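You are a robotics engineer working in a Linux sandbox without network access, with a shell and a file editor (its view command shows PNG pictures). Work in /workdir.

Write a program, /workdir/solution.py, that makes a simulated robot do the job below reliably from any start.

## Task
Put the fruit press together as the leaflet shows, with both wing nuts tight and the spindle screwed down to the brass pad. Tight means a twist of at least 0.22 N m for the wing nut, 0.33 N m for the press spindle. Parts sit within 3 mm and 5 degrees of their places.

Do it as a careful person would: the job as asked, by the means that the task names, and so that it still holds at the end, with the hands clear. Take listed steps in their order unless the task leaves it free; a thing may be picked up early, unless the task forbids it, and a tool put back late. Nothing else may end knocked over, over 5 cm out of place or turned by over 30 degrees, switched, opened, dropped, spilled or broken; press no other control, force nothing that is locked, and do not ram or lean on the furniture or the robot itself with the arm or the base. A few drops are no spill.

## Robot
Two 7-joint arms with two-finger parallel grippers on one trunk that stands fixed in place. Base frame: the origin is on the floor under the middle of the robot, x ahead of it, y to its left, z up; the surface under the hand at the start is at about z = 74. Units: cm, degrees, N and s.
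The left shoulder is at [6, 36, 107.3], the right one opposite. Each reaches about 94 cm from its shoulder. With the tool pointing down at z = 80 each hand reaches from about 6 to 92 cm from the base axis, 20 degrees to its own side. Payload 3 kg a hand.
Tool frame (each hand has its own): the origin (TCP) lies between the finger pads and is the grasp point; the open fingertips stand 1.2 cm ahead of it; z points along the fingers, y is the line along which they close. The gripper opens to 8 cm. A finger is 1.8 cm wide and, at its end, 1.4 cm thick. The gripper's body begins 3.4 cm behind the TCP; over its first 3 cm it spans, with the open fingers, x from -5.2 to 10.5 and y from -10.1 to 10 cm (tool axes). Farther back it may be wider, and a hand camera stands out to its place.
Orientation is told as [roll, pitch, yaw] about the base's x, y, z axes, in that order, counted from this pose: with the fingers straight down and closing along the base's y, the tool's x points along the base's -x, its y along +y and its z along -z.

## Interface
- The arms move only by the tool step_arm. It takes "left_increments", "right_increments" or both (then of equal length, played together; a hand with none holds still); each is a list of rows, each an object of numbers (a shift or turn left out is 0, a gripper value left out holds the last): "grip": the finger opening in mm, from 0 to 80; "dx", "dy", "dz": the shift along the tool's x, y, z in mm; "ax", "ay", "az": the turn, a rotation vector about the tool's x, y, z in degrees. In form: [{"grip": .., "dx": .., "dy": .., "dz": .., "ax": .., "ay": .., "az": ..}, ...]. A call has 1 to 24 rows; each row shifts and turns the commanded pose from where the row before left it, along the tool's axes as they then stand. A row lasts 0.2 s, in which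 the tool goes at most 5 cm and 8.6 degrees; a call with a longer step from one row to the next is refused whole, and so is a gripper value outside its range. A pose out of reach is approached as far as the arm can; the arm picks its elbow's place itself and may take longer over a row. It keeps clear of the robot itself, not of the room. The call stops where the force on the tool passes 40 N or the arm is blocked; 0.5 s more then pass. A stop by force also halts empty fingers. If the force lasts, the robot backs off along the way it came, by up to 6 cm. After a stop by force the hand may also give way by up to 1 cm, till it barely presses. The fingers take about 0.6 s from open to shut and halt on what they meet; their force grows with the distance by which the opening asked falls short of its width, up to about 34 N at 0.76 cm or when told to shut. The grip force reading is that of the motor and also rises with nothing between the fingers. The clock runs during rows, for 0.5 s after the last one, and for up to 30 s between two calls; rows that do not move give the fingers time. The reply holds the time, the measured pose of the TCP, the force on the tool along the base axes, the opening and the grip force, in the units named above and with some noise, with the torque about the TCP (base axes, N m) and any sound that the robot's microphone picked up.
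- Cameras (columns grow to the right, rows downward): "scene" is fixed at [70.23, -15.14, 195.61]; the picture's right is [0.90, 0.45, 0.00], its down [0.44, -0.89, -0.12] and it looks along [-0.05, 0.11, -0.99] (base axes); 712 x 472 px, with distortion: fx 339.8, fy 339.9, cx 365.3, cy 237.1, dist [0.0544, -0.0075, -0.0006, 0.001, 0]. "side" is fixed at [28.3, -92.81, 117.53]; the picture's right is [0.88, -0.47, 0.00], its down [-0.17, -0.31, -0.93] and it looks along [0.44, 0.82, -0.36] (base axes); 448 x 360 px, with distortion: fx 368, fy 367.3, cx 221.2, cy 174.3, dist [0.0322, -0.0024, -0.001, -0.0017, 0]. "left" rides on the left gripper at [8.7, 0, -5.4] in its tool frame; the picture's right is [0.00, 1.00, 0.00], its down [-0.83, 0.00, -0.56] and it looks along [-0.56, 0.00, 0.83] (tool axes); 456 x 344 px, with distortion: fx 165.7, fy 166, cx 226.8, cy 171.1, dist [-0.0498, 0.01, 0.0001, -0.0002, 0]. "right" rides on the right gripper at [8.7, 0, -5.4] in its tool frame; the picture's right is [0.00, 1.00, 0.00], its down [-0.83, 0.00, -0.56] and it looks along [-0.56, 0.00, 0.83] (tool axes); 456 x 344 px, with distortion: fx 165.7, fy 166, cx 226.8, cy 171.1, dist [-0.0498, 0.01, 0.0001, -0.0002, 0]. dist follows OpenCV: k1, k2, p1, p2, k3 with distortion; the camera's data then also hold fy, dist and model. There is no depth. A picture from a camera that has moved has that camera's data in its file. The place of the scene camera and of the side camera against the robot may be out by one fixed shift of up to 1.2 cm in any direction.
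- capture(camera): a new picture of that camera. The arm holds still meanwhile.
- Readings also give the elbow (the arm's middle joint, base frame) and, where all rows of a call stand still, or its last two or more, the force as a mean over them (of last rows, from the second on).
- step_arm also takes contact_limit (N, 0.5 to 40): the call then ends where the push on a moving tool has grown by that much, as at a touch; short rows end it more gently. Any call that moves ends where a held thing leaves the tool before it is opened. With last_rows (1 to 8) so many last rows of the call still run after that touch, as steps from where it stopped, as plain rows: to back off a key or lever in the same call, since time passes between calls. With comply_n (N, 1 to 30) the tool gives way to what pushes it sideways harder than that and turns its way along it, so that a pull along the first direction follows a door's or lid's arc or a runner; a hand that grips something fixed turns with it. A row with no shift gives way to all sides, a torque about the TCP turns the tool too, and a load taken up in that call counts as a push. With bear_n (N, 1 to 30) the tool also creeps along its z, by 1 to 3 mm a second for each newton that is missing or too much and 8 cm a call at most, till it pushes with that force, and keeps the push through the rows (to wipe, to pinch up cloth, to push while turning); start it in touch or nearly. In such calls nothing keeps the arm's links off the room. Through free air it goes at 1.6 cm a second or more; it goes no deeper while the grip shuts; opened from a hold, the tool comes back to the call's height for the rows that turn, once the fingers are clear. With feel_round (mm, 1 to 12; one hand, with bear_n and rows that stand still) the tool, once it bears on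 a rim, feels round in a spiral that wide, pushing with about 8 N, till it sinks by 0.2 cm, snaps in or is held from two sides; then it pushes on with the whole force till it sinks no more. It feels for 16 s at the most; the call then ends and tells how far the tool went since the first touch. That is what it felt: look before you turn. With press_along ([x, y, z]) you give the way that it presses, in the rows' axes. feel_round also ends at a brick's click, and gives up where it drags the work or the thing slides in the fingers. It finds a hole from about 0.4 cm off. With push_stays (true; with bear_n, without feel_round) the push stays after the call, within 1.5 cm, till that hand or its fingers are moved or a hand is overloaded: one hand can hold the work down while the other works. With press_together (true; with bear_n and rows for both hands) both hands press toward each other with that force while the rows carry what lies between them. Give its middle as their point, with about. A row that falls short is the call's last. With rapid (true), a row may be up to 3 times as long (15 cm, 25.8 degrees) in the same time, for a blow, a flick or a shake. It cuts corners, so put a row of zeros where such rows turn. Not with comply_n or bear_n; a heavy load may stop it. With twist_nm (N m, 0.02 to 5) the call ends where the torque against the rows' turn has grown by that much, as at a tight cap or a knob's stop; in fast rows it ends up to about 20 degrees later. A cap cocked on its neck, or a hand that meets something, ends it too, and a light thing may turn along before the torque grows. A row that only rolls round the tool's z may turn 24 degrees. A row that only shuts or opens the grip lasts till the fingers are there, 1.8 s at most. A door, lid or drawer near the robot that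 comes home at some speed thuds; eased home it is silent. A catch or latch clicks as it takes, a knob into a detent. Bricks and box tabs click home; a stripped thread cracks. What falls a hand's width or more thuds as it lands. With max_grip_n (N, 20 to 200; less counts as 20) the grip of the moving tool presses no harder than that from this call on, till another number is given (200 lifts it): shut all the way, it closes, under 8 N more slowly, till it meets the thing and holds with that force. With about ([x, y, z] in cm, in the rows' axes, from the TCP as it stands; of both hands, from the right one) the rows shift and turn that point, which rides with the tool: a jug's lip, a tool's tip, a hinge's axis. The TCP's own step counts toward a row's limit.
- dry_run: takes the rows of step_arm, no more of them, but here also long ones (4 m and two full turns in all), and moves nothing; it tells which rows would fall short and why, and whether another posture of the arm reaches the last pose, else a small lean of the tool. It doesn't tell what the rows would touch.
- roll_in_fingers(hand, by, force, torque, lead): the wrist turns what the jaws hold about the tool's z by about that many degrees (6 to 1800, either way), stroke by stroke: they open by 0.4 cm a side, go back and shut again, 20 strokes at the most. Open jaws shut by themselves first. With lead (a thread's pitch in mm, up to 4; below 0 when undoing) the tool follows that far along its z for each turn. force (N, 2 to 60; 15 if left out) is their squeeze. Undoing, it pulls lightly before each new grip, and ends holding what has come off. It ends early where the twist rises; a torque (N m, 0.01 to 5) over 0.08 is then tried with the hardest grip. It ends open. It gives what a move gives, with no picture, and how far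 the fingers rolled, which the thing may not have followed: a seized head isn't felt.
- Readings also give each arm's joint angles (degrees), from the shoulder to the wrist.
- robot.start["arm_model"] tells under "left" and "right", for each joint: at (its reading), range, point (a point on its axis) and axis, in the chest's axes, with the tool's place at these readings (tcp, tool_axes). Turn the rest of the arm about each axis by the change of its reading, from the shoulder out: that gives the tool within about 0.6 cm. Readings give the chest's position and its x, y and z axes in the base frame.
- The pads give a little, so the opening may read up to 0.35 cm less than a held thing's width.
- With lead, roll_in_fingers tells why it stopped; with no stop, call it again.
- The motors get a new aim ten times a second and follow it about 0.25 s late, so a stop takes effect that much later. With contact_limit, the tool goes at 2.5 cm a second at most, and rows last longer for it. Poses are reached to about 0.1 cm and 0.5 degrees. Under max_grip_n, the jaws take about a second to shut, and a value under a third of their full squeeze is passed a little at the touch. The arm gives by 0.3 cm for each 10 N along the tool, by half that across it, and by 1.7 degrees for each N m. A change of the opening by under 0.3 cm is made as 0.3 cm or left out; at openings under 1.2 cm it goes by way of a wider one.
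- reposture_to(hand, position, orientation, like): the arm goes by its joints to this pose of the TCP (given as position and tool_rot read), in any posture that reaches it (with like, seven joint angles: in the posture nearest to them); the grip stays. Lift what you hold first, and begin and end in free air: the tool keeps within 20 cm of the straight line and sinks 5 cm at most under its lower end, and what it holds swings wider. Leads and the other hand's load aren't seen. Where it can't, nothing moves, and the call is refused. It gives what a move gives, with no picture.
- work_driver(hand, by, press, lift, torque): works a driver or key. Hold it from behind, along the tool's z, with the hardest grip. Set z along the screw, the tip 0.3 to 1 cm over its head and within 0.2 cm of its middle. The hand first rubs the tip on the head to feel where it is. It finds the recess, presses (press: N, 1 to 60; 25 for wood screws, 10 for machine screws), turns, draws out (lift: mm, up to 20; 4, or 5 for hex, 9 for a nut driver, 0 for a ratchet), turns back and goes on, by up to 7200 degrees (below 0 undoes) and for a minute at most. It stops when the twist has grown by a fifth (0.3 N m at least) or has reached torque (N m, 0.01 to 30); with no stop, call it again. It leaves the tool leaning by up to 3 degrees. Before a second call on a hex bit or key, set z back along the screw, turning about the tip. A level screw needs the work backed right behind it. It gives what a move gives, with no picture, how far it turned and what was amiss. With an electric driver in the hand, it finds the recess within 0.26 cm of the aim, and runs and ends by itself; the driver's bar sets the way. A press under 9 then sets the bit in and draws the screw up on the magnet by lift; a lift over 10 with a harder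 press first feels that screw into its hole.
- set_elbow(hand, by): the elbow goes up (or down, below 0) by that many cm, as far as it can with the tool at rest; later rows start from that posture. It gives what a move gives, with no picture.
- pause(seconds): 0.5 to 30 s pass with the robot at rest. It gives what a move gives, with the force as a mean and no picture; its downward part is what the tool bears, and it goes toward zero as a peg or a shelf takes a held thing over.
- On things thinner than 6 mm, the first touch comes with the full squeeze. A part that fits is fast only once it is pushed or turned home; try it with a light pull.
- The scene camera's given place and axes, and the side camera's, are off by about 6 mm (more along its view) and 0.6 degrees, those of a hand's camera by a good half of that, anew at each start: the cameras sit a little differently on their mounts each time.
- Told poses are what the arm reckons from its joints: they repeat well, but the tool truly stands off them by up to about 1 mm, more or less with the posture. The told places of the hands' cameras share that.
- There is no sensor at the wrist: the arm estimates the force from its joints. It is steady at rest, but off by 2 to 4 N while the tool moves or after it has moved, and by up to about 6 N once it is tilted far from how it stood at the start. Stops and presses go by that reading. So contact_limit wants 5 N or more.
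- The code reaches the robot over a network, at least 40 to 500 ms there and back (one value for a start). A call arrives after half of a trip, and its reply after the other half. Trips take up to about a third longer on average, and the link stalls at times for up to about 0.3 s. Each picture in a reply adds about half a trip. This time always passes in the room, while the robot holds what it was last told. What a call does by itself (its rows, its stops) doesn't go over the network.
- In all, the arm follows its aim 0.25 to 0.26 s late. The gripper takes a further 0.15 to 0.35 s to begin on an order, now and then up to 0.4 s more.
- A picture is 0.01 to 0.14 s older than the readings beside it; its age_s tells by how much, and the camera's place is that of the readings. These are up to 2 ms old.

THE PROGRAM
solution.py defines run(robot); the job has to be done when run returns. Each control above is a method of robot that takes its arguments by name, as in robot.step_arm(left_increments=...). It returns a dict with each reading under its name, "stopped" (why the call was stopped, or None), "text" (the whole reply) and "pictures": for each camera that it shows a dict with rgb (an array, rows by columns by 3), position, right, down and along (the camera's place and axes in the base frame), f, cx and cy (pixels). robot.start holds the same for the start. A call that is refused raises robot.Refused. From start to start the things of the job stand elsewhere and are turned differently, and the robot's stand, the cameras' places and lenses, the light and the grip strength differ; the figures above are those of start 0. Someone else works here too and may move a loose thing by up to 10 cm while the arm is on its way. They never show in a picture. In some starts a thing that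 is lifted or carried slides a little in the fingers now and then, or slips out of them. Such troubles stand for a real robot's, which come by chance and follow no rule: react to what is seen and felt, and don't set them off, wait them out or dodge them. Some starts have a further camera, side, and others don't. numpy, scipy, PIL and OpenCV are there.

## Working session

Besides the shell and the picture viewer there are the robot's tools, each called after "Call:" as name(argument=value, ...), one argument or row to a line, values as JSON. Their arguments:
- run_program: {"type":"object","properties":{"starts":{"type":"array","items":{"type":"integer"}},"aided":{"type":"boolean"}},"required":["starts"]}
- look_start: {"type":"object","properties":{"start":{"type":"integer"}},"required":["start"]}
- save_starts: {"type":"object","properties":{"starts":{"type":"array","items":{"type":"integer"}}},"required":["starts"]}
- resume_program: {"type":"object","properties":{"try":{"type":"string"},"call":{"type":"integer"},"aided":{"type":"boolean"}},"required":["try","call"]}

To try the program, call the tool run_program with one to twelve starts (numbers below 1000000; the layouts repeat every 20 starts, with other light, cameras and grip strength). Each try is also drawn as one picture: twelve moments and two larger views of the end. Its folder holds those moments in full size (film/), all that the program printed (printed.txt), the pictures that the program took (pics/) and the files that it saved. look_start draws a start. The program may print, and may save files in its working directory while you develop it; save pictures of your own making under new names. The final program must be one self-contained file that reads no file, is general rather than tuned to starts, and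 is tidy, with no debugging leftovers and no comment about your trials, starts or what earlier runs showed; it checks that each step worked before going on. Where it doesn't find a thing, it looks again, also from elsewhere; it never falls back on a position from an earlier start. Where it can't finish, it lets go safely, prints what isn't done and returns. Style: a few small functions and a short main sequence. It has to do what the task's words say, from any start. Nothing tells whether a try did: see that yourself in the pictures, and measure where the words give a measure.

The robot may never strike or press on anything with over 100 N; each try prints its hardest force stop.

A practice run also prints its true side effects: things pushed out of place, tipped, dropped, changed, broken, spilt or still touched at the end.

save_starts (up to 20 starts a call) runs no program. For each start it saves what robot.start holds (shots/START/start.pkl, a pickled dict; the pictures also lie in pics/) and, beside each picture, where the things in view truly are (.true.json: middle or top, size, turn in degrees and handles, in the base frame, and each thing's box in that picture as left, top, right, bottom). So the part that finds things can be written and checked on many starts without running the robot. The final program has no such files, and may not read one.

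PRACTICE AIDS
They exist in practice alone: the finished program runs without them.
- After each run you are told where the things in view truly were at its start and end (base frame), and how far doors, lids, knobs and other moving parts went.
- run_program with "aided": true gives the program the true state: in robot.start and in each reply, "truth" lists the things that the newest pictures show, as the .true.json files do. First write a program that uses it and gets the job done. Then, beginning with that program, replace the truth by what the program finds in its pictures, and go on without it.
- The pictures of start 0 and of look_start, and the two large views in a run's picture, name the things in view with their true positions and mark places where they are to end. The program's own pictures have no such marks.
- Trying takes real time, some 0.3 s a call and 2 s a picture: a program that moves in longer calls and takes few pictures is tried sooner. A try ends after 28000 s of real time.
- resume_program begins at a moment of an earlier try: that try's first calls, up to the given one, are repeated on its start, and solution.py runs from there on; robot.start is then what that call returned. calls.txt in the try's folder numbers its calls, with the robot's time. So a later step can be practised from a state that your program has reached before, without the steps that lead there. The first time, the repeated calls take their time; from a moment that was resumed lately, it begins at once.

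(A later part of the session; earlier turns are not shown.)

```bash
cd /workdir; cat src/b_wplan.py src/c_arm.py src/d_bench.py
```

```text
# ---------------------------------------------------------------- finding things by their colours

CELL = 1 / 3


def ramp(value, low, high):
    return np.clip((value - low) / (high - low), 0, 1)


def table_colour(view):
    grid = np.mgrid[25:105:1.5, -65:65:1.5, TABLE:TABLE + 1].reshape(3, -1).T
    u, v = view.pixels(grid[view.shows(grid)]).astype(int).T
    colours = np.vstack([view.soft[v, u], view.soft[-8, ::40]])
    grey = colours[(np.ptp(colours, axis=1) < 0.2 * colours.max(1)) & (colours.max(1) > 90)]
    return np.median(grey if len(grey) else colours, axis=0)


def tones(rgb, table):
    """How much each cell looks like each of the materials."""
    r, g, b = np.moveaxis(np.log((rgb + 8) / (table + 8)), -1, 0).astype(np.float32)
    red, brass = ramp(r - 2 * g + b, 0.2, 0.45), ramp(g - b - 1.6 * (r - g), 0.1, 0.28)
    wood = ramp(g - b, 0.05, 0.12) * ramp(r - g, 0.03, 0.08) * (1 - red) * (1 - brass)
    tinted = np.maximum(np.maximum(red, brass), wood)
    around = cv2.medianBlur(np.clip(160 + 100 * g, 0, 255).astype(np.uint8), 19) / np.float32(100) - 1.6
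    odd = ramp(abs(g - around), 0.05, 0.25)
    return dict(red=red, brass=brass, wood=wood, tinted=tinted, steel=odd * (1 - tinted),
                pale=np.maximum(wood * ramp(r, -0.2, 0), ramp(r, 0.1, 0.25) * ramp(r - b, 0.03, 0.1) * (1 - red)),
                hole=ramp(cv2.morphologyEx(g, cv2.MORPH_BLACKHAT, cv2.getStructuringElement(cv2.MORPH_ELLIPSE, (5, 5))), 0.05, 0.5),
                dark=ramp(-r, 0.35, 0.65) * (1 - ramp(r - g, 0.12, 0.25)),
                bare=(1 - odd) * (1 - tinted) * (1 - ramp(abs(g + 0.05), 0.25, 0.45)) * (1 - ramp(g - r, 0.05, 0.12)))


class Plan:
    """What several views show of a stretch of the table, as seen from straight above at any height."""

    def __init__(self, views, middle, half):
        self.views, self.layers = [(view, table_colour(view)) for view in views], {}
        self.corner = np.subtract(middle[:2], half)
        self.count = (2 * np.broadcast_to(half, 2)).astype(int)

    def layer(self, z):
        if z not in self.layers:
            grid = np.mgrid[:self.count[0], :self.count[1], :1].reshape(3, -1).T + np.r_[self.corner + CELL, TABLE + z]
            sums, total = {}, 1e-6
            for view, table in self.views:
                way = view.camera[:3, 3] - grid
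                weight = view.shows(grid) * np.maximum(way[:, 2], 0) ** 2 / norm(way, axis=1) ** 4 * 1e3
                maps = np.c_[view.pixels(grid), weight].reshape(*self.count, 3).astype(np.float32)
                maps[..., 2] = cv2.erode(maps[..., 2], np.ones((2, 2)))
                u, v, weight = cv2.split(cv2.resize(maps, None, fx=3, fy=3))
                for name, tone in tones(cv2.remap(view.soft, u, v, cv2.INTER_LINEAR, borderMode=cv2.BORDER_REPLICATE), table).items():
                    sums[name] = sums.get(name, 0) + weight * tone
                total = total + weight
            self.layers[z] = {name: value / total for name, value in sums.items()}
        return self.layers[z]

    def score(self, marks, yaw):
        total = 0
        for tone, z, weight, points in marks:
            cells = np.round(carry(frame(yaw=yaw), points[:, :3])[:, :2] / CELL).astype(int)
            size = abs(cells).max()
            kernel = np.zeros((2 * size + 1,) * 2, np.float32)
            np.add.at(kernel, tuple((cells + size).T), weight / len(cells))
            total = total + cv2.filter2D(self.layer(z)[tone], -1, kernel, borderType=cv2.BORDER_CONSTANT)
        return total

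    def best(self, marks, yaws, avoid=()):
        """The place on the table where the marks fit best, clear of the points to avoid, and its score."""
        scores = np.array([self.score(marks, yaw) for yaw in yaws])
        cells = np.moveaxis(np.indices(scores.shape[1:]), 0, -1) * CELL + self.corner
        if len(avoid):
            scores[:, cKDTree(np.array(avoid)[:, :2]).query(cells, distance_upper_bound=2)[0] < 1.2] = -1
        k, i, j = np.unravel_index(scores.argmax(), scores.shape)
        return frame((*cells[i, j], TABLE), yaws[k]), scores.max()


def rounds(*radii, at=(0, 0, 0)):
    return np.vstack([circle(radius, at, 0.7) for radius in radii])


def frames(*sizes):
    return np.vstack([rectangle(x, y, np.eye(4)) for x, y in sizes])


EYES = np.vstack([rounds(1.1, at=rod[:3, 3]) for rod in RODS])
FIGURES = {5.5: (2.9, (16, 4, -12)), 14.1: (7.5, (15.6, 5.5, -5, -15.2)), 22.4: (11.9, (15.6, 5.5, -5, -15.2))}
MARKS = {
    "leaflet": [("tinted", z, weight, np.vstack([rounds(*radii, at=(x, y, 0)) for y in row]))
                for z, (x, row) in FIGURES.items() for weight, radii in ((0.5, (0.5, 1.2)), (-0.5, (5,)))],
    "pan": [("red", 3.6, 1, rounds(3, 7, 10, 11.3)), ("red", 3.6, -1, rounds(13.2))],
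    "ring": [("dark", 1.6, 0.7, rounds(5.6, 6.7)), ("dark", 0.8, 0.3, EYES), ("dark", 1.6, -1, rounds(2, 3.5, 11.8))],
    "rack": [("wood", 2.6, 1, frames((26.5, 8.6), (24, 2))), ("wood", 2.6, -0.6, frames((31, 12.5)))],
    "hoop": [("red", 1.6, 1, rounds(5.7, 6.5)), ("red", 1.6, -1, rounds(2, 4, 8.2))],
    "ram": [("wood", 1.6, 0.8, rounds(2.5, 4.2)), ("wood", 10.8, 0.2, rounds(1.5)), ("wood", 1.6, -0.8, rounds(6, 7)),
            ("dark", 3.6, -0.3, rounds(0.3))],
    "pad": [("brass", 1.6, 1, rounds(0.3, 0.7)), ("tinted", 0.8, -1, rounds(2.2, 2.8))],
    "bar": [("red", 1.6, 1, frames((21, 2.2))), ("red", 1.6, -1, frames((24, 5.4)))],
    "block": [("pale", 3.6, 0.7, frames((4.8, 4.8), (3.4, 3.4))), ("pale", 3.6, -0.4, rounds(0.3)), ("bare", 1.6, 0.3, frames((9, 9))),
              ("pale", 3.6, -0.3, frames((7.6, 7.6))), ("bare", 3.6, -0.4, rounds(0.3))],
    "spindle": [("dark", 1.6, 0.7, frames((0.6, 8.6))), ("steel", 0.8, 0.3, line((2, 0, 0), (7, 0, 0))),
                ("dark", 1.6, -0.7, frames((4.4, 12))), ("steel", 0.8, -0.3, line((-3, 0, 0), (-7, 0, 0)))],
    "nut": [("steel", 1.2, 0.3, rounds(0.7)), ("steel", 1.6, 0.2, line((-2, 0, 0), (2, 0, 0))), ("hole", 1.2, 0.4, rounds(0.1)),
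            ("hole", 1.2, -0.4, rounds(0.8)), ("bare", 1.2, 0.3, rounds(2.7, 3.3)), ("tinted", 1.2, -1, rounds(0.7, 1.6)),
            ("steel", 1.2, -0.6, rounds(2.7, 3.3)), ("dark", 1.2, -0.6, rounds(2.7))],
}


# ---------------------------------------------------------------- the arms

class Setback(Exception):
    """A step did not go as planned."""


class NoWay(Setback):
    """An arm cannot take a thing from where it is to where it should go."""


class Arm:
    def __init__(self, robot, side):
        self.robot, self.side, self.skew = robot, side, np.eye(4)
        self.sign = 1 if side == "left" else -1
        self.shoulder = np.add(robot.start["chest position"], (6, 36 * self.sign, 0))
        self.read(robot.start)
        self.aim, self.settled = self.pose.copy(), 1
        self.load, self.held, self.source, self.busy = None, None, None, True

    def read(self, reply):
        self.reply = reply
        roll, pitch, yaw = reply[self.side + "_tool_rot"]
        self.pose = frame(reply[self.side + "_position"], yaw, pitch, roll) @ DOWN
        self.opening = reply[self.side + "_opening"]
        self.force = np.array(reply[self.side + "_ft_force"], float)
        self.torque = np.array(reply[self.side + "_torque"], float)

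    def send(self, rows, **options):
        """Plays rows and keeps track of the commanded pose. Tells why they stopped, or None."""
        for first in range(0, len(rows), 24):
            batch = rows[first:first + 24]
            self.read(self.robot.step_arm(**{self.side + "_increments": batch}, **options))
            for row in batch:
                six = np.array([row.get(key, 0.0) for key in ("dx", "dy", "dz", "ax", "ay", "az")])
                self.aim = self.aim @ nudge(six / [10, 10, 10, 1, 1, 1])
            miss = offset(self.aim, self.pose)
            if self.reply["stopped"] or norm(miss[:3]) > 1.5 or norm(miss[3:]) > 5:
                self.aim, self.settled = self.pose.copy(), 1
            if self.reply["stopped"]: show(self, "  STOP")  # dev
            if self.load and self.opening < 0.3:
                raise Setback(f"the {self.load.name} has slipped out of the fingers")
            if self.reply["stopped"]:
                return self.reply["stopped"]
        return None

    def rows(self, poses):
        rows, last = [], self.aim
        for pose in poses:
            six = offset(last, pose) * [10, 10, 10, 1, 1, 1]
            rows.append(dict(zip(("dx", "dy", "dz", "ax", "ay", "az"), map(float, six))))
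            last = pose
        return rows

    def azimuth(self, pose):
        way = pose[:3, 3] - self.shoulder
        return np.degrees(np.arctan2(way[1], way[0]))

    def angles(self, pose):
        """Roll, pitch and yaw, with the yaw in the turn that the wrist can take."""
        angles = Rotation.from_matrix((pose @ DOWN)[:3, :3]).as_euler("xyz", degrees=True)
        middle = self.azimuth(pose) - 45 * self.sign
        return np.r_[angles[:2], middle + wrap(angles[2] - middle)]

    def stretch(self, pose):
        """How far the wrist has to be from the shoulder, less what the arm can span."""
        way = carry(inv(pose), self.shoulder) + (0, 0, 20.7)
        return np.hypot(norm(way[:2]) - 8.8, way[2]) - 71.9

    def twist(self, pose):
        """How far the wrist is turned from the middle of its range."""
        return wrap(self.angles(pose)[2] - self.azimuth(pose) + 45 * self.sign)

    def within_reach(self, pose, spare=2.5):
        while self.stretch(pose) > -spare and norm(pose[:2, 3] - self.shoulder[:2]) > 30:
            pose = shift(*polar(-0.5, self.azimuth(pose))) @ pose
        return pose

    def reaches(self, poses):
        """Asks the robot whether the hand could pass through these poses."""
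        steps = [step for a, b in zip((self.aim, *poses), poses) for step in self.path(a, b)[::-12][::-1]]
        try:
            reply = self.robot.dry_run(**{self.side + "_increments": self.rows(steps[-24:])})
        except self.robot.Refused:
            return True
        if any("would fall short" in key for key in reply): print("dry", reply["text"][:300])  # dev
        return not any("would fall short" in key for key in reply)

    def path(self, start, end, pace=4.0):
        """Poses along a straight line, eased at both ends."""
        a, b = self.angles(start), self.angles(end)
        if norm(offset(start, end)[3:]) < 25:
            b = a + wrap(b - a)
        count = max(norm(end[:3, 3] - start[:3, 3]) / pace, abs(b - a).sum() / 8.3)
        weights = np.ones(1) if count < 0.5 else np.r_[0.5, np.ones(max(0, int(np.ceil(count)) - 1)), 0.5]
        return [frame(start[:3, 3] + s * (end[:3, 3] - start[:3, 3]), *(a + s * (b - a))[::-1]) @ DOWN
                for s in np.cumsum(weights) / weights.sum()]

    def move(self, *poses, pace=4.0, grip=None, **options):
        steps = [step for a, b in zip((self.aim, *poses), poses) for step in self.path(a, b, pace)]
        rows = self.rows(steps)
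        if grip is not None:
            rows[0]["grip"] = float(10 * grip)
        return self.send(rows, **options)

    def go(self, *poses, pace=4.0, grip=None):
        """A move through free air."""
        stopped = self.move(*poses, pace=pace, grip=grip)
        miss = offset(poses[-1], self.pose)
        if stopped or norm(miss[:3]) > 0.6 or norm(miss[3:]) > 2.5:
            raise Setback(f"the {self.side} hand did not arrive ({stopped or 'out of reach'})")
        self.settled = min(self.settled + 1, 8)
        self.aim = self.aim @ nudge(offset(self.aim, self.pose) / self.settled)

    def grip(self, opening, **options):
        self.send([{"grip": float(10 * opening)}], **options)

    def look(self):
        self.send([{}])
        return View(self.robot.capture(camera=self.side)["pictures"][self.side], self)


# ---------------------------------------------------------------- the bench and what is on it

class Thing:
    def __init__(self, name, shape, period=0, rest=np.eye(4)):
        self.name, self.shape, self.period, self.rest = name, shape, period, rest
        self.marks, self.base, self.local, self.height = MARKS.get(name), None, None, TABLE + rest[2, 3]
        self.depth, self.sure = 0, False

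    @property
    def pose(self):
        return self.base.pose @ self.local if self.base else self.local

    def put(self, pose, base=None):
        self.base, self.local = base, inv(base.pose) @ pose if base else pose


def gaps(bodies, obstacles, limit=1.5):
    """The gaps under the limit between any of the bodies and any of the obstacles."""
    found = [limit]
    for (a, a_pose), (b, b_pose) in itertools.product(bodies, obstacles):
        gap = limit
        for shape, points in ((a, carry(inv(a_pose) @ b_pose, b.skin)), (b, carry(inv(b_pose) @ a_pose, a.skin))):
            near = points[((points > shape.low - limit) & (points < shape.high + limit)).all(1)]
            if not len(near):
                break
            gap = min(gap, shape.distance(near).min())
        found.append(gap)
    return np.array(found)


class Bench:
    def __init__(self, robot):
        self.left, self.right = Arm(robot, "left"), Arm(robot, "right")
        self.scene = View(robot.start["pictures"].get("scene") or robot.capture(camera="scene")["pictures"]["scene"])
        self.pan, self.ring, self.rack = Thing("pan", PAN, 180), Thing("ring", RING, 180), Thing("rack", RACK, 180)
        self.hoop, self.ram, self.pad = Thing("hoop", HOOP), Thing("ram", RAM), Thing("pad", PAD)
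        self.bar, self.block = Thing("bar", BAR, 180), Thing("block", BLOCK, 90)
        self.spindle, self.leaflet = Thing("spindle", SPINDLE, 360, LYING), Thing("leaflet", LEAFLET)
        self.nuts = [Thing("nut", NUT, 180) for _ in RODS]
        self.staves = [Thing("stave", STAVE) for _ in SLOTS]
        self.things = [self.pan, self.ring, self.rack, self.hoop, self.bar, self.ram, self.pad, self.spindle, self.block,
                       self.leaflet, *self.nuts, *self.staves]

    def others(self, *but):
        return [(thing.shape, thing.pose) for thing in self.things if thing.local is not None and thing not in but]

    def near(self, pose, *but):
        return [(shape, place) for shape, place in self.others(*but) if apart(place, pose) < 24 and shape is not LEAFLET]

    # -------- moving about

    def headroom(self, arm, poses, margin):
        """How far these poses have to be raised for the hand and its load to pass over everything."""
        tops = np.full((160, 240), TABLE, np.float32)

        def cells(points):
            return tuple(np.clip(points[:, :2] + (0, 120), 0, (159, 239)).astype(int).T)

        for shape, pose in self.others(arm.load):
            points = carry(pose, shape.skin)
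            np.maximum.at(tops, cells(points), points[:, 2])
        tops = cv2.dilate(tops, np.ones((5, 5)))
        body = [PALM.skin, fingers(arm.opening).skin] + ([carry(arm.held, arm.load.shape.skin)] if arm.load else [])
        points = np.vstack([carry(pose, np.vstack(body)) for pose in poses])
        return max(0.0, (tops[cells(points)] + margin - points[:, 2]).max())

    def route(self, arm, start, end):
        low = min(start[2, 3], end[2, 3])
        ends = [up(pose, low - pose[2, 3]) for pose in (start, end)]
        height = low + self.headroom(arm, [ends[0], *arm.path(*ends, pace=2.5)], 1.5)
        return [arm.within_reach(up(pose, height - pose[2, 3]), 0.3) if height > pose[2, 3] else pose for pose in (start, end)]

    def call(self, arm):
        """Takes the other arm out of the way."""
        other = self.right if arm is self.left else self.left
        if other.busy:
            self.park(other)
        arm.busy = True

    def cross(self, arm, end, grip=None):
        """Goes up, and over everything to above a pose."""
        self.call(arm)
        arm.go(*self.route(arm, arm.aim, end), grip=grip, pace=3 if arm.load else 4.5)

    def travel(self, arm, end, grip=None):
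        self.cross(arm, end, grip)
        if apart(arm.aim, end) > 0.2:
            arm.go(end, pace=2.5)

    def park(self, arm):
        home = tool((34, 46 * arm.sign, TABLE + 31))
        arm.busy = False
        arm.go(*self.route(arm, arm.aim, home), home)

    def view(self, arm, at, distance, yaw, pitch):
        """Takes a picture of a point; the yaw counts from the way that the arm reaches out."""
        target = frame(at, arm.azimuth(shift(*at)))
        hand = tool((0, 0, 0), yaw, pitch)
        hand = shift(*-carry(hand @ MOUNT, (0, 0, distance))) @ hand
        tilted = [target @ frame(pitch=-tilt) @ hand for tilt in range(0, 46, 3)]
        pose = next((pose for pose in tilted if arm.stretch(pose) < -2.5), tilted[-1])
        self.travel(arm, arm.within_reach(up(pose, self.headroom(arm, [pose], 2.0))))
        return arm.look()

    # -------- finding things

    def overview(self, arm, spots):
        views = []
        for x, y, pitch in spots:
            self.travel(arm, arm.within_reach(tool((x, y, TABLE + 31), 0, pitch)), grip=8)
            views.append(arm.look())
        return views

    def spot(self, thing, plan, avoid=(), least=0.5):
        """Sets a thing's place from a plan, clear of the other things. Tells whether it was found."""
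        covered = [carry(pose, shape.skin) for shape, pose in self.others(thing, *self.riders(thing))]
        if thing in self.nuts and self.leaflet.local is not None:
            covered.append(carry(self.leaflet.pose, np.mgrid[-1:40, -28:28, :1].reshape(3, -1).T))
        yaws = range(-30, 31, 3) if thing is self.leaflet else [0] if thing is self.pan else range(0, thing.period or 1, 5)
        pose, score = plan.best(thing.marks, yaws, np.vstack([np.zeros((0, 3)), *covered, *avoid]))
        print("spot", thing.name, six(pose), round(score, 2))  # dev
        if score > least:
            if thing.local is not None and thing.period < 360:
                turn = 0 if len(yaws) == 1 else wrap(heading(pose) - heading(thing.pose), thing.period or 360)
                pose = frame(pose[:3, 3], heading(thing.pose) + turn)
            thing.put(pose @ thing.rest)
            thing.height = thing.pose[2, 3]
        return score > least

    def riders(self, thing):
        return [other for other in self.things if other.base and (other.base is thing or other.base.base is thing)]

    def turn_pan(self, views):
        """Finds the way that the rods stand, which the pan's colour does not show."""
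        def clearness(pose):
            return np.concatenate([view.match(POSTS, pose, 2, ())[3] for view in views]).mean()

        rim = fit(RIM, self.pan.pose, views, (1.5, 1.5, 0.04, 0, 0, 0))[0]
        self.pan.put(max((rim @ frame(yaw=yaw) for yaw in range(-88, 92, 4)), key=clearness))

    def survey(self):
        views = []
        for wander in (0, 6, -6):
            views += self.overview(self.right, [(x + wander, y + wander, pitch) for x, y, pitch in SURVEY])
            views += self.overview(self.left, [(x + wander, wander - y, pitch) for x, y, pitch in SURVEY[:3]])
            plan = Plan(views, (64, 0), (44, 70))
            missing = [thing.name for thing in self.things[:9] if not self.spot(thing, plan)]
            if not missing:
                break
        else:
            raise Setback("not found: " + ", ".join(missing))
        self.spot(self.leaflet, Plan([*views, self.scene], self.pan.pose[:2, 3] + (33, 0), (26, 48)), least=0.2)
        for nut in self.nuts:
            self.spot(nut, plan)
        for stave, slot in zip(self.staves, SLOTS):
            stave.base, stave.local, stave.depth = self.rack, slot, 2.0
        self.turn_pan(views)
        for thing in (self.pan, self.rack):
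            thing.put(fit(self.whole(thing), thing.pose, views, reach=4)[0])

    def whole(self, thing, *but):
        """The shape of a thing with all that it carries."""
        parts = [thing] + [rider for rider in self.riders(thing) if rider not in but]
        return joined([(part.shape, inv(thing.pose) @ part.pose) for part in parts]) if len(parts) > 1 else thing.shape

    def calibrate(self, arm, thing):
        """Finds how the camera sits on its mount, from views all round a thing."""
        at = carry(thing.pose, (0, 0, 2))
        views = [self.view(arm, at, *spec) for spec in ((19, 0, 30), (15, 70 * arm.sign, 0), (14, 0, -15), (15, -100 * arm.sign, 0))]
        pose, support = fit(thing.shape, thing.pose, views, reach=8, others=self.near(thing.pose, thing), calibrate=True)
        print("calibrate", six(pose), support, offset(np.eye(4), arm.skew))  # dev
        if support < 0.65:
            for v in views: snapshot(v, [(thing.shape, pose)], "cal")  # dev
            arm.skew = np.eye(4)
            raise Setback(f"the views of the {thing.name} do not agree")
        thing.put(pose)

    def sight(self, thing, views, reach=5, load=None, guesses=()):
        """Corrects the place of a thing that stands free, with all that it carries. Tells how far off it was."""
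        shape, others = self.whole(thing), self.near(thing.pose, thing, *self.riders(thing)) + ([load] if load else [])
        guesses = [up(guess, thing.height - guess[2, 3]) for guess in (thing.pose, *guesses)]
        spread = (1.5, 1.5, 0.04, 0, 0, 10 * bool(thing.period))
        pose, support = max((fit(shape, guess, views, spread, reach, others, pivot=level(guess)) for guess in guesses),
                            key=lambda result: result[1])
        print("  sight", thing.name, offset(thing.pose, pose), round(support, 2))  # dev
        if support < 0.5:
            snapshot(views[0], [(shape, pose)], "lost")  # dev
            raise Setback(f"the {thing.name} is not where it was")
        moved = apart(pose, thing.pose)
        thing.put(pose, thing.base)
        return moved

    def inspect(self, arm, thing):
        """Has a close look at the place of a thing. Tells whether it is there."""
        before = thing.pose
        at = carry(before @ inv(thing.rest), (0, 0, 1.5))
        views = [self.view(arm, at, 13 if thing in self.nuts else 24 if thing in (self.pan, self.rack) else 18, 0, 30)]
        if thing is self.pan:
            views.append(self.view(arm, at + (0, 0, 7), 24, 30 * arm.sign, -10))
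        if not self.spot(thing, Plan(views, at, 20)) or apart(thing.pose, before) > 4:
            return False
        if thing is self.pan:
            self.turn_pan(views)
        try:
            self.sight(thing, views, 6, guesses=[before] + [shift(*polar(0.6, angle)) @ thing.pose for angle in range(0, 360, 90)])
        except Setback:
            return False
        return True

    def find(self, arm, thing):
        """Looks for a thing where it was last seen, then round about, and then all over the table."""
        while thing.base:
            thing = thing.base
        decoys = []
        for search in (None, None, SURVEY[::3], None, SURVEY, None, SURVEY, SURVEY):
            if thing.sure:
                return
            if search:
                views = self.overview(arm, [(x, -arm.sign * y, pitch) for x, y, pitch in search])
                self.spot(thing, Plan(views, (64, 0), (44, 70)), decoys)
            if thing.local is not None:
                before = thing.pose
                thing.sure = self.inspect(arm, thing)
                if not thing.sure and thing in self.nuts and apart(thing.pose, before) < 4:
                    decoys.append(carry(thing.pose, rounds(0.5, 1.5)[:, :3]))
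                    thing.local = None
        if not thing.sure:
            raise Setback(f"the {thing.name} is not to be found")

    def free_places(self, thing):
        """Places for a thing on the table, between the block and the rack, with room all round."""
        a, b = self.block.pose[:3, 3], self.rack.pose[:3, 3]
        places = [frame((*(a + part * (b - a))[:2] + (ahead, 0), TABLE), yaw) @ thing.rest
                  for part in np.arange(0.15, 0.7, 0.05) for ahead in (-1, 3, 7, 11) for yaw in range(0, 360, 45)]
        return [place for place in places if gaps([(thing.shape, place)], self.near(place, thing), 2.5).min() >= 2.5]


SURVEY = [(52, -44, 20), (72, -42, 12), (70, -12, 12), (52, -12, 20)]
```

```bash
cd /workdir; cat src/e_hands.py src/f_screw.py
```

```text
# ---------------------------------------------------------------- taking and placing

FIRM, SLID = (0.1, 0.05, 0.04, 0.2, 0.25, 0.3), (0.6, 0.08, 0.6, 0.5, 8, 0.5)


def crowding(bench, arm, hand, opening, but, own):
    """A cost for a hand's pose: how near it comes to other things, and to the ends of its reach."""
    obstacles = [(shape, pose) for shape, pose in bench.others(*but) if apart(pose, hand) < 42]
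    palm = np.r_[gaps([(PALM, hand)], obstacles + [own]), min(1.5, carry(hand, PALM.skin)[:, 2].min() - TABLE)]
    tips = np.r_[gaps([(fingers(opening), hand)], obstacles, 1.0), gaps([(fingers(opening), hand)], [own], 0.2) * 5]
    if min(palm.min() - 0.2, tips.min() - 0.1) < 0:
        return np.inf
    return ((1.5 - palm) ** 2).sum() + ((1.0 - tips) ** 2).sum()


def hidden(bench, thing, pose, hand):
    """Whether a stave stands between the hand's camera and the foot of a thing."""
    eye, foot = up(hand @ MOUNT, 2)[:3, 3], carry(pose, [(0, 0, 0.5)])
    return any(shape.hides(carry(inv(place), foot), carry(inv(place), eye), 0.3)[0]
               for shape, place in bench.near(pose, thing) if shape is STAVE is thing.shape)


def strain(arm, hand, rise):
    stretch, twist = max(arm.stretch(hand), arm.stretch(up(hand, rise))), abs(arm.twist(hand))
    if lean(hand @ DOWN) > 45:
        twist = 8 * abs(arm.twist(hand))
        return 0.001 * twist if -120 < arm.twist(hand) < 30 else np.inf
    if stretch > -0.6 or twist > 155:
        return np.inf
    cramp = max(0, -52 - min(arm.stretch(hand), arm.stretch(up(hand, rise))))
    return 0.03 * max(0, stretch + 5) ** 2 + 0.5 * cramp + 0.001 * twist + 0.02 * max(0, twist - 135)


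def choose(bench, arm, thing, grasps, opening, seats, release):
    """The best of the (cost, grasp) pairs and of the seats: clear of other things, and in reach at both ends."""
    bench.call(arm)
    ranked, done, refusals = [], itertools.count(), 0
    for cost, grasp in grasps:
        cost += strain(arm, thing.pose @ grasp, 12)
        ranked += [(cost + strain(arm, seat @ grasp, 16), next(done), 0, grasp, seat) for seat in seats]
    ranked = sorted(entry for entry in ranked if entry[0] < np.inf)
    at_source = {}
    while ranked and ranked[0][0] < np.inf and refusals < 60:
        cost, number, stage, grasp, seat = heapq.heappop(ranked)
        if stage == 0:
            if id(grasp) not in at_source:
                at_source[id(grasp)] = crowding(bench, arm, thing.pose @ grasp, opening, [thing], (thing.shape, thing.pose))
            heapq.heappush(ranked, (cost + at_source[id(grasp)], number, 1, grasp, seat))
        elif stage == 1:
            cost += crowding(bench, arm, seat @ grasp, release, [thing], (thing.shape, seat))
            cost += 0.5 * hidden(bench, thing, up(seat, 2), seat @ grasp)
            heapq.heappush(ranked, (cost, number, 2, grasp, seat))
        elif arm.reaches([up(thing.pose @ grasp, 12), thing.pose @ grasp, up(seat @ grasp, 16), seat @ grasp]):
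            print("choose", thing.name, round(cost, 2), six(thing.pose @ grasp @ DOWN), six(seat @ grasp @ DOWN))  # dev
            return grasp, seat
        else:
            refusals += 1
    raise NoWay(f"no way to take the {thing.name} to its place")


def take(bench, arm, thing, grasp, opening, width):
    """Looks twice on the way down, shuts the fingers on the thing and lifts it a little."""
    stand = thing.base or thing
    bench.cross(arm, up(thing.pose @ grasp, 9), grip=opening)
    for height in (9, 3):
        arm.go(up(thing.pose @ grasp, height), pace=2.5)
        if bench.sight(stand, [arm.look()], reach=7) > 2:
            raise Setback(f"the {thing.name} has been moved")
    arm.go(up(thing.pose @ grasp, 1.8), pace=1.5)
    if arm.move(thing.pose @ grasp, pace=1, contact_limit=12):
        raise Setback(f"the fingers met something at the {thing.name}")
    arm.grip(0)
    show(arm, "  shut")  # dev
    if not width - 0.5 < arm.opening < width + 0.3:
        raise Setback(f"the fingers missed the {thing.name}")
    held = inv(arm.pose) @ thing.pose
    arm.load, arm.held, arm.source = thing, shift(y=(inv(grasp) - held)[1, 3]) @ held, (thing.base, thing.local)
    thing.base, thing.local = None, None
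    arm.go(up(arm.aim, max(2.5, thing.depth + 1)), pace=1)


def in_hand(bench, arm, view):
    """Corrects how the load lies in the fingers."""
    firm, slid = (fit(arm.load.shape, view.hand @ arm.held, [view], spread, reach, bench.near(view.hand), pivot=view.hand)
                  for spread, reach in ((FIRM, 3), (SLID, 9)))
    pose, support = slid if slid[1] > firm[1] + 0.08 else firm
    print("  held", offset(view.hand, firm[0] @ inv(arm.held)), round(firm[1], 2), offset(view.hand, slid[0] @ inv(arm.held)), round(slid[1], 2))  # dev
    if support < 0.5:
        snapshot(view, [(arm.load.shape, pose)], "slid")  # dev
        raise Setback(f"the {arm.load.name} does not lie in the fingers as it did")
    arm.held = inv(view.hand) @ pose
    return arm.load.shape, pose


def line_up(bench, arm, base, seat, height, watch):
    """Brings the load to that height over its seat on the base, by what the camera shows of both."""
    for _ in range(4):
        arm.go(up(base.pose @ seat, height) @ inv(arm.held), pace=2)
        view = arm.look()
        load = in_hand(bench, arm, view)
        if watch:
            bench.sight(base, [view], 4, load)
        snapshot(view, [load, (bench.whole(base), base.pose)], "up")  # dev
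        miss = offset(up(base.pose @ seat, height), load[1])
        print("  miss", miss)  # dev
        if norm(miss[:2]) < 0.15 and norm(miss[3:]) < 1:
            break


def insert(bench, arm, base, seat, entries, watch=True):
    """Lowers the load to its seat, past the heights at which it meets its counterpart."""
    bench.cross(arm, up(base.pose @ seat, entries[0] + 0.5) @ inv(arm.held))
    view = arm.look()
    load = in_hand(bench, arm, view)
    if watch:
        bench.sight(base, [view], 6, load)
    for entry, next_entry in zip(entries, [*entries[1:], -1.0]):
        for aside in ASIDE:
            line_up(bench, arm, base, seat, entry + 0.4, watch)
            goal = shift(*aside) @ base.pose @ seat
            arm.go(up(goal, entry + 0.3) @ inv(arm.held))
            if not arm.move(up(goal, entry - 0.5) @ inv(arm.held), pace=0.3, contact_limit=8):
                arm.move(up(goal, next_entry + 0.5) @ inv(arm.held), pace=0.4, contact_limit=10)
            left = (arm.pose @ arm.held - goal)[2, 3]
            show(arm, "  lowered, %.2f left" % left)  # dev
            if left < (next_entry + 0.7 if next_entry > 0 else max(0.25, min(entry / 2, 0.6))):
                break
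        else:
            raise Setback(f"the {arm.load.name} does not go in")


def release(bench, arm, base, seat, depth, play=1.25):
    thing, arm.load = arm.load, None
    thing.base, thing.local, thing.height, thing.depth = base, seat, base.height + seat[2, 3], depth
    arm.grip(arm.opening + play)
    arm.go(arm.aim @ shift(z=-4.5), pace=1.5)
    view = arm.look()
    pose, support = fit(thing.shape, thing.pose, [view], (0.3, 0.3, 0.3, 3, 3, 3), 4, bench.near(thing.pose, thing))
    print("  stands", offset(thing.pose, pose), round(support, 2))  # dev
    snapshot(view, [(thing.shape, pose)], "stands")  # dev


ASIDE = [(0, 0), (0, 0)] + [polar(radius, angle)[:2] for radius in (0.12, 0.22) for angle in (0, 180, 90, 270)]


def set_down(bench, arm, place):
    """Puts the load on the table."""
    thing = arm.load
    bench.travel(arm, up(place, 1) @ inv(arm.held))
    arm.move(up(place, -0.2) @ inv(arm.held), pace=0.3, contact_limit=6)
    arm.load, thing.local, thing.height, thing.depth, thing.sure = None, place, place[2, 3], 0, False
    arm.grip(arm.opening + 1.6)
    arm.go(arm.aim @ shift(z=-4.5), pace=1.5)


def fetch(bench, arm, thing, grasps, width, base, seats, play=1.6):
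    """Takes a thing by a grasp that suits one of the seats on the base, and tells which."""
    bench.find(arm, base)
    bench.find(arm, thing)
    grasp, seat = choose(bench, arm, thing, grasps, width + play, [base.pose @ seat for seat in seats], width + 1.2)
    seat = inv(base.pose) @ seat
    take(bench, arm, thing, grasp, width + play, width)
    return seat


def transfer(bench, arm, thing, grasps, width, base, seats, entries, play=1.6):
    seat = fetch(bench, arm, thing, grasps, width, base, seats, play)
    insert(bench, arm, base, seat, entries)
    release(bench, arm, base, seat, entries[0])


def move_aside(bench, arm, thing, grasps, width, suits):
    """Moves a thing to a free place on the table that suits the next step."""
    grasp, place = choose(bench, arm, thing, grasps, width + 1.6, [*filter(suits, bench.free_places(thing))], width + 1.6)
    take(bench, arm, thing, grasp, width + 1.6, width)
    set_down(bench, arm, place)


def turns(pose, step):
    return [pose @ frame(yaw=yaw) for yaw in range(0, 360, step)]


def wall_grasps(radius, z):
    return [(0.015 * abs(pitch), frame(yaw=angle) @ tool((0, radius, z + 0.006 * abs(pitch)), yaw, pitch))
            for angle in range(0, 360, 15) for yaw in (0, 180) for pitch in (0, 15, 28, -15)]


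def top_grasps(z, step, pitches=(0, 15, -15, 28)):
    return [(0.015 * abs(pitch), tool((0, 0, z + 0.006 * abs(pitch)), yaw, pitch)) for yaw in range(0, 360, step) for pitch in pitches]


def sight_rods(bench, arm, hand):
    """Corrects the pan's place by a look straight down each rod, with the hand turned as given."""
    views = []
    for rod in RODS:
        eye = carry(bench.pan.pose @ rod, (0, 0, ROD_TOP + 8.5))
        bench.travel(arm, arm.within_reach(shift(*(eye - (hand @ MOUNT)[:3, 3])) @ hand))
        views.append(arm.look())
    guess = up(bench.pan.pose, TABLE - bench.pan.pose[2, 3])
    pose, support = fit(TIPS, guess, views, reach=6)
    print("  rods", offset(bench.pan.pose, pose), round(support, 2))  # dev
    for v in views: snapshot(v, [(TIPS, pose)], "rod")  # dev
    if support < 0.4:
        raise Setback("the rods are not where they were")
    bench.pan.put(pose)


# ---------------------------------------------------------------- threads

def stroke(hand, axis, angle, lead=0.0, step=22.5):
    """Poses of a hand that turns clockwise about an upright axis and follows a thread."""
    count = max(1, int(np.ceil(abs(angle) / step)))
    return [shift(*axis, -lead * part / 360) @ frame(yaw=-part) @ shift(*-axis) @ hand for part in np.linspace(0, angle, count + 1)[1:]]


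def wound_back(arm, place):
    """The heading from which the wrist can turn farthest clockwise."""
    return arm.azimuth(place) - 45 * arm.sign + 140


def catch_thread(arm, axis, lead):
    """Presses the load on its thread and turns it in. Tells whether it then holds against a light pull."""
    arm.move(up(arm.aim, -0.18))
    arm.send(arm.rows(stroke(arm.aim, axis, 270, lead, 15)))
    show(arm, "  turned in")  # dev
    turned_in = arm.pose
    arm.move(up(turned_in, 0.55))
    show(arm, "  pulled")  # dev
    holds = arm.pose[2, 3] < turned_in[2, 3] + 0.25
    arm.move(turned_in)
    return holds


def resists(arm, axis, torque):
    """Turns on in small steps. Tells whether the twist rises to that torque."""
    for _ in range(14):
        arm.send(arm.rows(stroke(arm.aim, axis, 2.5)) + [{}, {}])
        show(arm, "  tight?")  # dev
        if arm.torque[2] > torque:
            return True
    return False


def screw_down(arm, axis, lead, lowest, lift):
    """Turns the load by half turns until it is tight, keeping the hand over the lowest height. Tells the turns made."""
    width, last, turned = arm.opening, wound_back(arm, arm.pose) - 225, 0
    for _ in range(30):
        end = tool((*axis, max(arm.aim[2, 3], lowest)), heading(arm.pose @ DOWN))
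        if arm.angles(end)[2] < last + 60:
            arm.grip(5.2)
            poses = [up(end, lift), *stroke(up(end, lift), axis, -180)]
            arm.send(arm.rows(poses + [up(poses[-1], -lift)]))
            arm.grip(0)
        if abs(arm.opening - width) > 0.4:
            raise Setback(f"the fingers missed the {arm.load.name}")
        before, angle = arm.pose, arm.angles(arm.aim)[2] - last
        stopped = arm.send(arm.rows(stroke(arm.aim, axis, angle, lead, 11)), twist_nm=0.45)
        turned += (arm.angles(before)[2] - arm.angles(arm.pose)[2]) / 360
        show(arm, "  stroke %s %.2f" % (axis, turned))  # dev
        if stopped and resists(arm, axis, 0.65):
            return turned
        if not stopped and abs(angle - 180) < 50:
            axis = 0.3 * axis + 0.35 * (before + arm.pose)[:2, 3]
    raise Setback(f"the {arm.load.name} does not get tight")


def fasten(bench, arm, top, lead, travel, lift):
    """Screws the load down by that travel, on the thread that begins at a place on the crossbar."""
    bar = bench.bar
    seat = top @ frame(yaw=wound_back(arm, bar.pose @ top) - heading(bar.pose @ top @ inv(arm.held) @ DOWN))
    bench.cross(arm, up(bar.pose @ seat, 1) @ inv(arm.held))
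    for aside in ASIDE:
        line_up(bench, arm, bar, seat, 0.9, True)
        goal = shift(*aside) @ bar.pose @ seat
        arm.go(up(goal, 0.6) @ inv(arm.held))
        touched = arm.move(up(goal, -0.6) @ inv(arm.held), pace=0.15, contact_limit=6)
        print("  touch at", (arm.pose @ arm.held - goal)[2, 3])  # dev
        if touched and catch_thread(arm, goal[:2, 3], lead):
            break
    else:
        raise Setback(f"the {arm.load.name} does not catch its thread")
    arm.source = None
    turned = screw_down(arm, goal[:2, 3], lead, (goal @ inv(arm.held))[2, 3] - travel + 0.1, lift)
    release(bench, arm, bar, inv(bar.pose) @ up(level(arm.pose @ arm.held), goal[2, 3] - travel - (arm.pose @ arm.held)[2, 3]), 0, 3.2)
    return turned + 0.75 > 0.7 * travel / lead
```

```bash
cd /workdir; cat src/g_job.py src/dev.py; cat tmp/sl.py tmp/when.py
```

```text
# ---------------------------------------------------------------- the job

def calibrate(bench, arm, thing):
    bench.find(arm, thing)
    bench.calibrate(arm, thing)


def seat_ring(bench):
    transfer(bench, bench.left, bench.ring, wall_grasps(6.15, 1.5), 2.2, bench.pan, turns(shift(z=FLOOR), 180),
             [ROD_TOP - FLOOR, SHOULDER - FLOOR], 2.2)


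def seat_stave(bench, stave):
    """Fills the free socket farthest from the left arm; one beyond its reach by way of the right arm."""
    def move(arm, sockets):
        transfer(bench, arm, stave, top_grasps(9.6, 180), 1.0, ring, [seat for socket in sockets for seat in turns(socket, 180)], [1.6])

    ring, left, right = bench.ring, bench.left, bench.right
    taken = [other.local for other in bench.riders(ring) if other is not stave]
    free = [socket for socket in SOCKETS if all(apart(socket, place) > 1.5 for place in taken)]
    goal = max(free, key=lambda socket: apart(ring.pose @ socket, shift(*left.shoulder)))
    try:
        move(left, [goal])
    except NoWay:
        if stave.base is not ring:
            move(left, [socket for socket in free if right.stretch(ring.pose @ socket @ tool((0, 0, 20))) < -4])
        move(right, [goal])


def seat_hoop(bench):
    transfer(bench, bench.right, bench.hoop, wall_grasps(6.1, 1.45), 2.1, bench.ring, turns(shift(z=9.4), 15), [1.0], 2.2)


def seat_ram(bench):
    transfer(bench, bench.right, bench.ram, top_grasps(10.1, 15), 3.8, bench.ring, turns(shift(), 15), [10.9, 2.0])


def seat_pad(bench):
    transfer(bench, bench.right, bench.pad, top_grasps(2.2, 15, (0, 15, -15, 25)), 2.35, bench.ram, turns(shift(z=10.1), 15), [0.7])


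def seat_bar(bench):
    arm, pan, bar = bench.right, bench.pan, bench.bar
    bench.find(arm, pan)
    bench.find(arm, bar)
    grasp, seat = choose(bench, arm, bar, top_grasps(1.5, 180, (0,)), 5.2, turns(up(pan.pose, SHOULDER), 180), 4.4)
    hand, seat = seat @ grasp, inv(pan.pose) @ seat
    sight_rods(bench, arm, hand)
    take(bench, arm, bar, grasp, 5.2, 3.2)
    insert(bench, arm, pan, seat, [ROD_TOP - SHOULDER], watch=False)
    release(bench, arm, pan, seat, ROD_TOP - SHOULDER)


def fasten_nut(bench, nut, rod):
    """Screws a nut on with the arm that reaches its rod; the other arm first brings it into reach if need be."""
    top, grasps = rod @ shift(z=ROD_TOP - SHOULDER), top_grasps(1.5, 180, (0,))
    arm = bench.right if bench.right.stretch(bench.bar.pose @ top @ tool((0, 0, 4))) < -1.5 else bench.left
    bench.find(bench.right, nut)
    try:
        fetch(bench, arm, nut, grasps, 1.7, bench.bar, turns(top, 45), 1.9)
    except NoWay:
        move_aside(bench, bench.right, nut, top_grasps(1.5, 180), 1.7, lambda place: -48 < arm.stretch(place @ grasps[0][1]) < -4)
        fetch(bench, arm, nut, grasps, 1.7, bench.bar, turns(top, 45), 1.9)
    fasten(bench, arm, top, 0.15, 1.0, 0)


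def stand_spindle(bench):
    """Takes the lying spindle by its shaft and stands it in the block."""
    arm, spindle, block = bench.right, bench.spindle, bench.block
    grasps = [(cost, inv(LYING) @ tool((2.7, 0, 1.6), 0, pitch)) for cost, pitch in ((0, -20), (0.3, -10))]
    try:
        seat = fetch(bench, arm, spindle, grasps, 1.3, block, turns(shift(z=0.6), 15))
    except NoWay:
        others = [(0.1 * abs(y), inv(LYING) @ tool((x, y, 1.5), yaw + turn))
                  for x, y, yaw in ((2.7, 0, 0), (0, 2.4, 90), (0, -2.4, 90), (0, 3.6, 90), (0, -3.6, 90)) for turn in (0, 180)]
        move_aside(bench, arm, spindle, others, 1.35, lambda place: abs(arm.twist(place @ grasps[0][1])) < 60
                   and crowding(bench, arm, place @ grasps[0][1], 2.9, [spindle], (SPINDLE, place)) < 1)
        seat = fetch(bench, arm, spindle, grasps, 1.3, block, turns(shift(z=0.6), 15))
    bench.travel(arm, up(block.pose @ seat, 3) @ inv(arm.held) @ shift(z=-7))
    bench.sight(block, [arm.look()], 6, (SPINDLE, arm.pose @ arm.held))
    insert(bench, arm, block, seat, [3.0], watch=False)
    release(bench, arm, block, seat, 3.0)


def fasten_spindle(bench):
    if bench.spindle.base is not bench.block:
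        stand_spindle(bench)
    top = shift(z=1.2)
    fetch(bench, bench.right, bench.spindle, [(0, tool((0, 0, 7.9), yaw)) for yaw in (90, 270)], 2.35, bench.bar, turns(top, 45), 2.0)
    fasten(bench, bench.right, top, 0.4, 1.7, 2.0)


def recover(bench):
    """Puts back what a hand still holds, and takes no place for granted any more."""
    for arm in (bench.left, bench.right):
        if arm.busy:
            snapshot(arm.look() if not arm.load or arm.opening > 0.3 else View(arm.robot.capture(camera=arm.side)["pictures"][arm.side], arm), [], "setback")  # dev
        if arm.load and (arm.opening < 0.3 or not arm.source):
            raise Lost(f"the {arm.load.name} is lost")
        if arm.busy:
            arm.move(up(arm.aim, 3), pace=1, grip=None if arm.load else min(8, arm.opening + 2))
        if arm.load:
            base, local = arm.source
            if base:
                insert(bench, arm, base, local, [arm.load.depth], watch=base is not bench.block)
                release(bench, arm, base, local, arm.load.depth)
            else:
                set_down(bench, arm, local)
    for thing in bench.things:
        thing.sure = False


class Lost(Exception):
    pass


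def insist(bench, step, *args):
    print("#####", step.__name__); bench.left.send([{}]); dump(bench)  # dev
    for _ in range(4):
        try:
            return step(bench, *args)
        except Setback as setback:
            print("Setback:", setback)
            recover(bench)
    raise Lost("too many setbacks")


def steps(bench):
    yield "the survey", Bench.survey
    yield "the right camera's check", calibrate, bench.right, bench.bar
    yield "the left camera's check", calibrate, bench.left, bench.ring
    yield "the ring", seat_ring
    for stave in sorted(bench.staves, key=lambda stave: stave.pose[1, 3]):
        yield "the staves", seat_stave, stave
    yield "the hoop", seat_hoop
    yield "the ram", seat_ram
    yield "the pad", seat_pad
    yield "the crossbar", seat_bar
    nuts = sorted(bench.nuts, key=lambda nut: np.inf if nut.local is None else nut.pose[1, 3] - nut.pose[0, 3])
    for nut, rod in zip(nuts, sorted(RODS, key=lambda rod: (bench.bar.pose @ rod)[1, 3])):
        yield "the wing nuts", fasten_nut, nut, rod
    yield "the spindle", fasten_spindle


def run(robot):
    bench = Bench(robot)
    for name, *step in steps(bench):
        try:
            insist(bench, *step)
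        except (Lost, Setback) as trouble:
            print(f"Not done: {name} and all that follows ({trouble}).")
            return
    bench.park(bench.right)
    print("The press is together.")


# ---- development helpers
import pickle, time, os
np.set_printoptions(precision=2, suppress=True, linewidth=200)
LOG=[]
def six(T): return np.r_[T[:3,3],Rotation.from_matrix(T[:3,:3]).as_euler('xyz',degrees=True)]
def show(A,t=''):
    r=A.reply
    print(t,'t=%.1f'%r['clock'],six(A.pose@DOWN),'F',A.force,'T',A.torque,'open',A.opening,r[A.side+'_finger_force'],(r['stopped'] or '')[:60],
          {k:v for k,v in r.items() if not k.startswith(('left','right','chest')) and k not in('text','pictures','clock','stopped','truth') and not k.startswith('stopped')} or '')
def overlay(view,items,scale=3,crop=True,others=()):
    im=cv2.resize(np.clip(255*(view.rgb/255)**.75,0,255).astype(np.uint8)[:,:,::-1],None,fx=scale,fy=scale,interpolation=cv2.INTER_CUBIC);al=[]
    for shape,pose in items:
        e=shape.edges(carry(inv(pose),view.camera[:3,3]));P=carry(pose,e[:,:3]);P=P[view.shows(P,others)]
        uv=view.pixels(P);al.append(uv)
        for u,v in (uv+.5)*scale-.5: cv2.circle(im,(int(round(u)),int(round(v))),1,(0,255,0),-1)
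    uv=np.vstack(al) if al else []
    if crop and len(uv):
        a=np.clip(uv.min(0)-14,0,None).astype(int)*scale;b=(uv.max(0)+14).astype(int)*scale;im=im[a[1]:b[1],a[0]:b[0]]
    return im
def save(name,view,items,**k): cv2.imwrite(name+'.png',overlay(view,items,**k))
def lit(T): return 'np.array(%s)'%np.round(T,6).tolist()
SHOT=itertools.count()
def snapshot(view,items,tag):
    n=next(SHOT);cv2.imwrite('s%03d_%s.jpg'%(n,tag),overlay(view,items,scale=2,crop=False));print('    [s%03d]'%n)
def dump(B):
    st=dict(things=[(B.things.index(t.base) if t.base else None,None if t.local is None else t.local.tolist()) for t in B.things],extra=[(float(t.height),t.depth,t.sure) for t in B.things],
            arms=[(a.skew.tolist(),B.things.index(a.load) if a.load else None,None if a.held is None else a.held.tolist(),a.busy) for a in (B.left,B.right)])
    t=max(B.left.reply['clock'],B.right.reply['clock']);open('state_%05.0f.txt'%(t*10),'w').write('STATE='+repr(st)+'\n');print('=== state at',t)
def restore(B):
    for t,(b,l) in zip(B.things,STATE['things']): t.base,t.local=None if b is None else B.things[b],None if l is None else np.array(l)
    for t in B.things:
        if t.base:
            r=t
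            while r.base: r=r.base
            t.height=round(TABLE+t.pose[2,3]-r.pose[2,3],1)
    for t,e in zip(B.things,STATE.get('extra',[])): t.height,t.depth,t.sure=e
    for a,(s,l,h,b) in zip((B.left,B.right),STATE['arms']): a.skew,a.load,a.held,a.busy=np.array(s),None if l is None else B.things[l],None if h is None else np.array(h),b
import sys,pickle,glob; sys.path.insert(0,'/workdir/tmp')
exec(''.join(open(f).read() for f in sorted(glob.glob('/workdir/src/[a-g]_*.py')))+open('/workdir/src/dev.py').read())
from mont import mont
class FA:
    def __init__(s,pose,op): s.pose,s.opening,s.skew=pose,op,np.eye(4)
def survey_views(f):
    o,s=pickle.load(open(f,'rb')); return [View(p,FA(pose,op)) for _,pose,op,p in o],View(s)
import geo
def runviews(run,side,op=8.0,skew=None):
    A=FA(np.eye(4),op);out=[]
    if skew is not None: A.skew=np.array(skew)
    for f in sorted(glob.glob(f'runs/{run}/pics/*{side}.png'),key=lambda f:int(f.split('/')[-1].split('_')[0])):
        c=geo.loadpic(f);v=View(c);A.pose=v.told@inv(MOUNT);w=View(c,A);w.file=f;out.append(w)
    return out
def state(f):
    d={};exec(open(f).read(),d);return d['STATE']
import sys,re,glob
run=sys.argv[1]
calls=open(f'runs/{run}/calls.txt').read().split('\n')
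names=re.findall(r'##### (\w+)\n=== state at ([\d.]+)',open(f'runs/{run}/printed.txt').read())
for n,t in names:
    c=[l.split()[0] for l in calls if re.search(r'(?<![\d.])'+re.escape(t)+r'(?![\d])',l)]
    print(n,'state_%05.0f'%(float(t)*10),c)
```

```bash
cd /workdir; ls runs | tail -30; ls runs/027_start1 | head -30; ls tmp; ls shots
```

```text
011_start16
012_start16
013_start16
014_start16
015_start16
016_start16
017_start16
018_start16
019_start16
020_start16
021_start16
022_start16
023_start16
024_start0
024_start1
024_start2
024_start3
025_start0
025_start1
025_start2
025_start3
026_start3
027_start1
027_start21
027_start24
027_start25
027_start27
027_start28
027_start30
027_start31
calls.txt
film
film.png
pics
printed.txt
solution.py
FR.pkl
a.png
b.png
c.png
c1.py
d1.py
d2.py
d3.py
e1.py
e2.py
efit.py
geo.py
heL.pkl
heR.pkl
k1.py
k2.py
l1.py
layouts.pkl
lib0.py
m1.py
m10.py
m11.py
m11b.py
m12.py
m13.py
m2.py
m3.py
m4.py
m5.py
m6.py
m7.py
m8.py
m9.py
mont.py
n1.py
o.png
p1.py
pan.pkl
r1.py
sl.py
st5.py
sv.py
t0.py
t1.py
when.py
x1.py
x2.py
0
1
10
11
12
13
14
15
16
17
18
19
2
3
4
5
6
7
8
9
```

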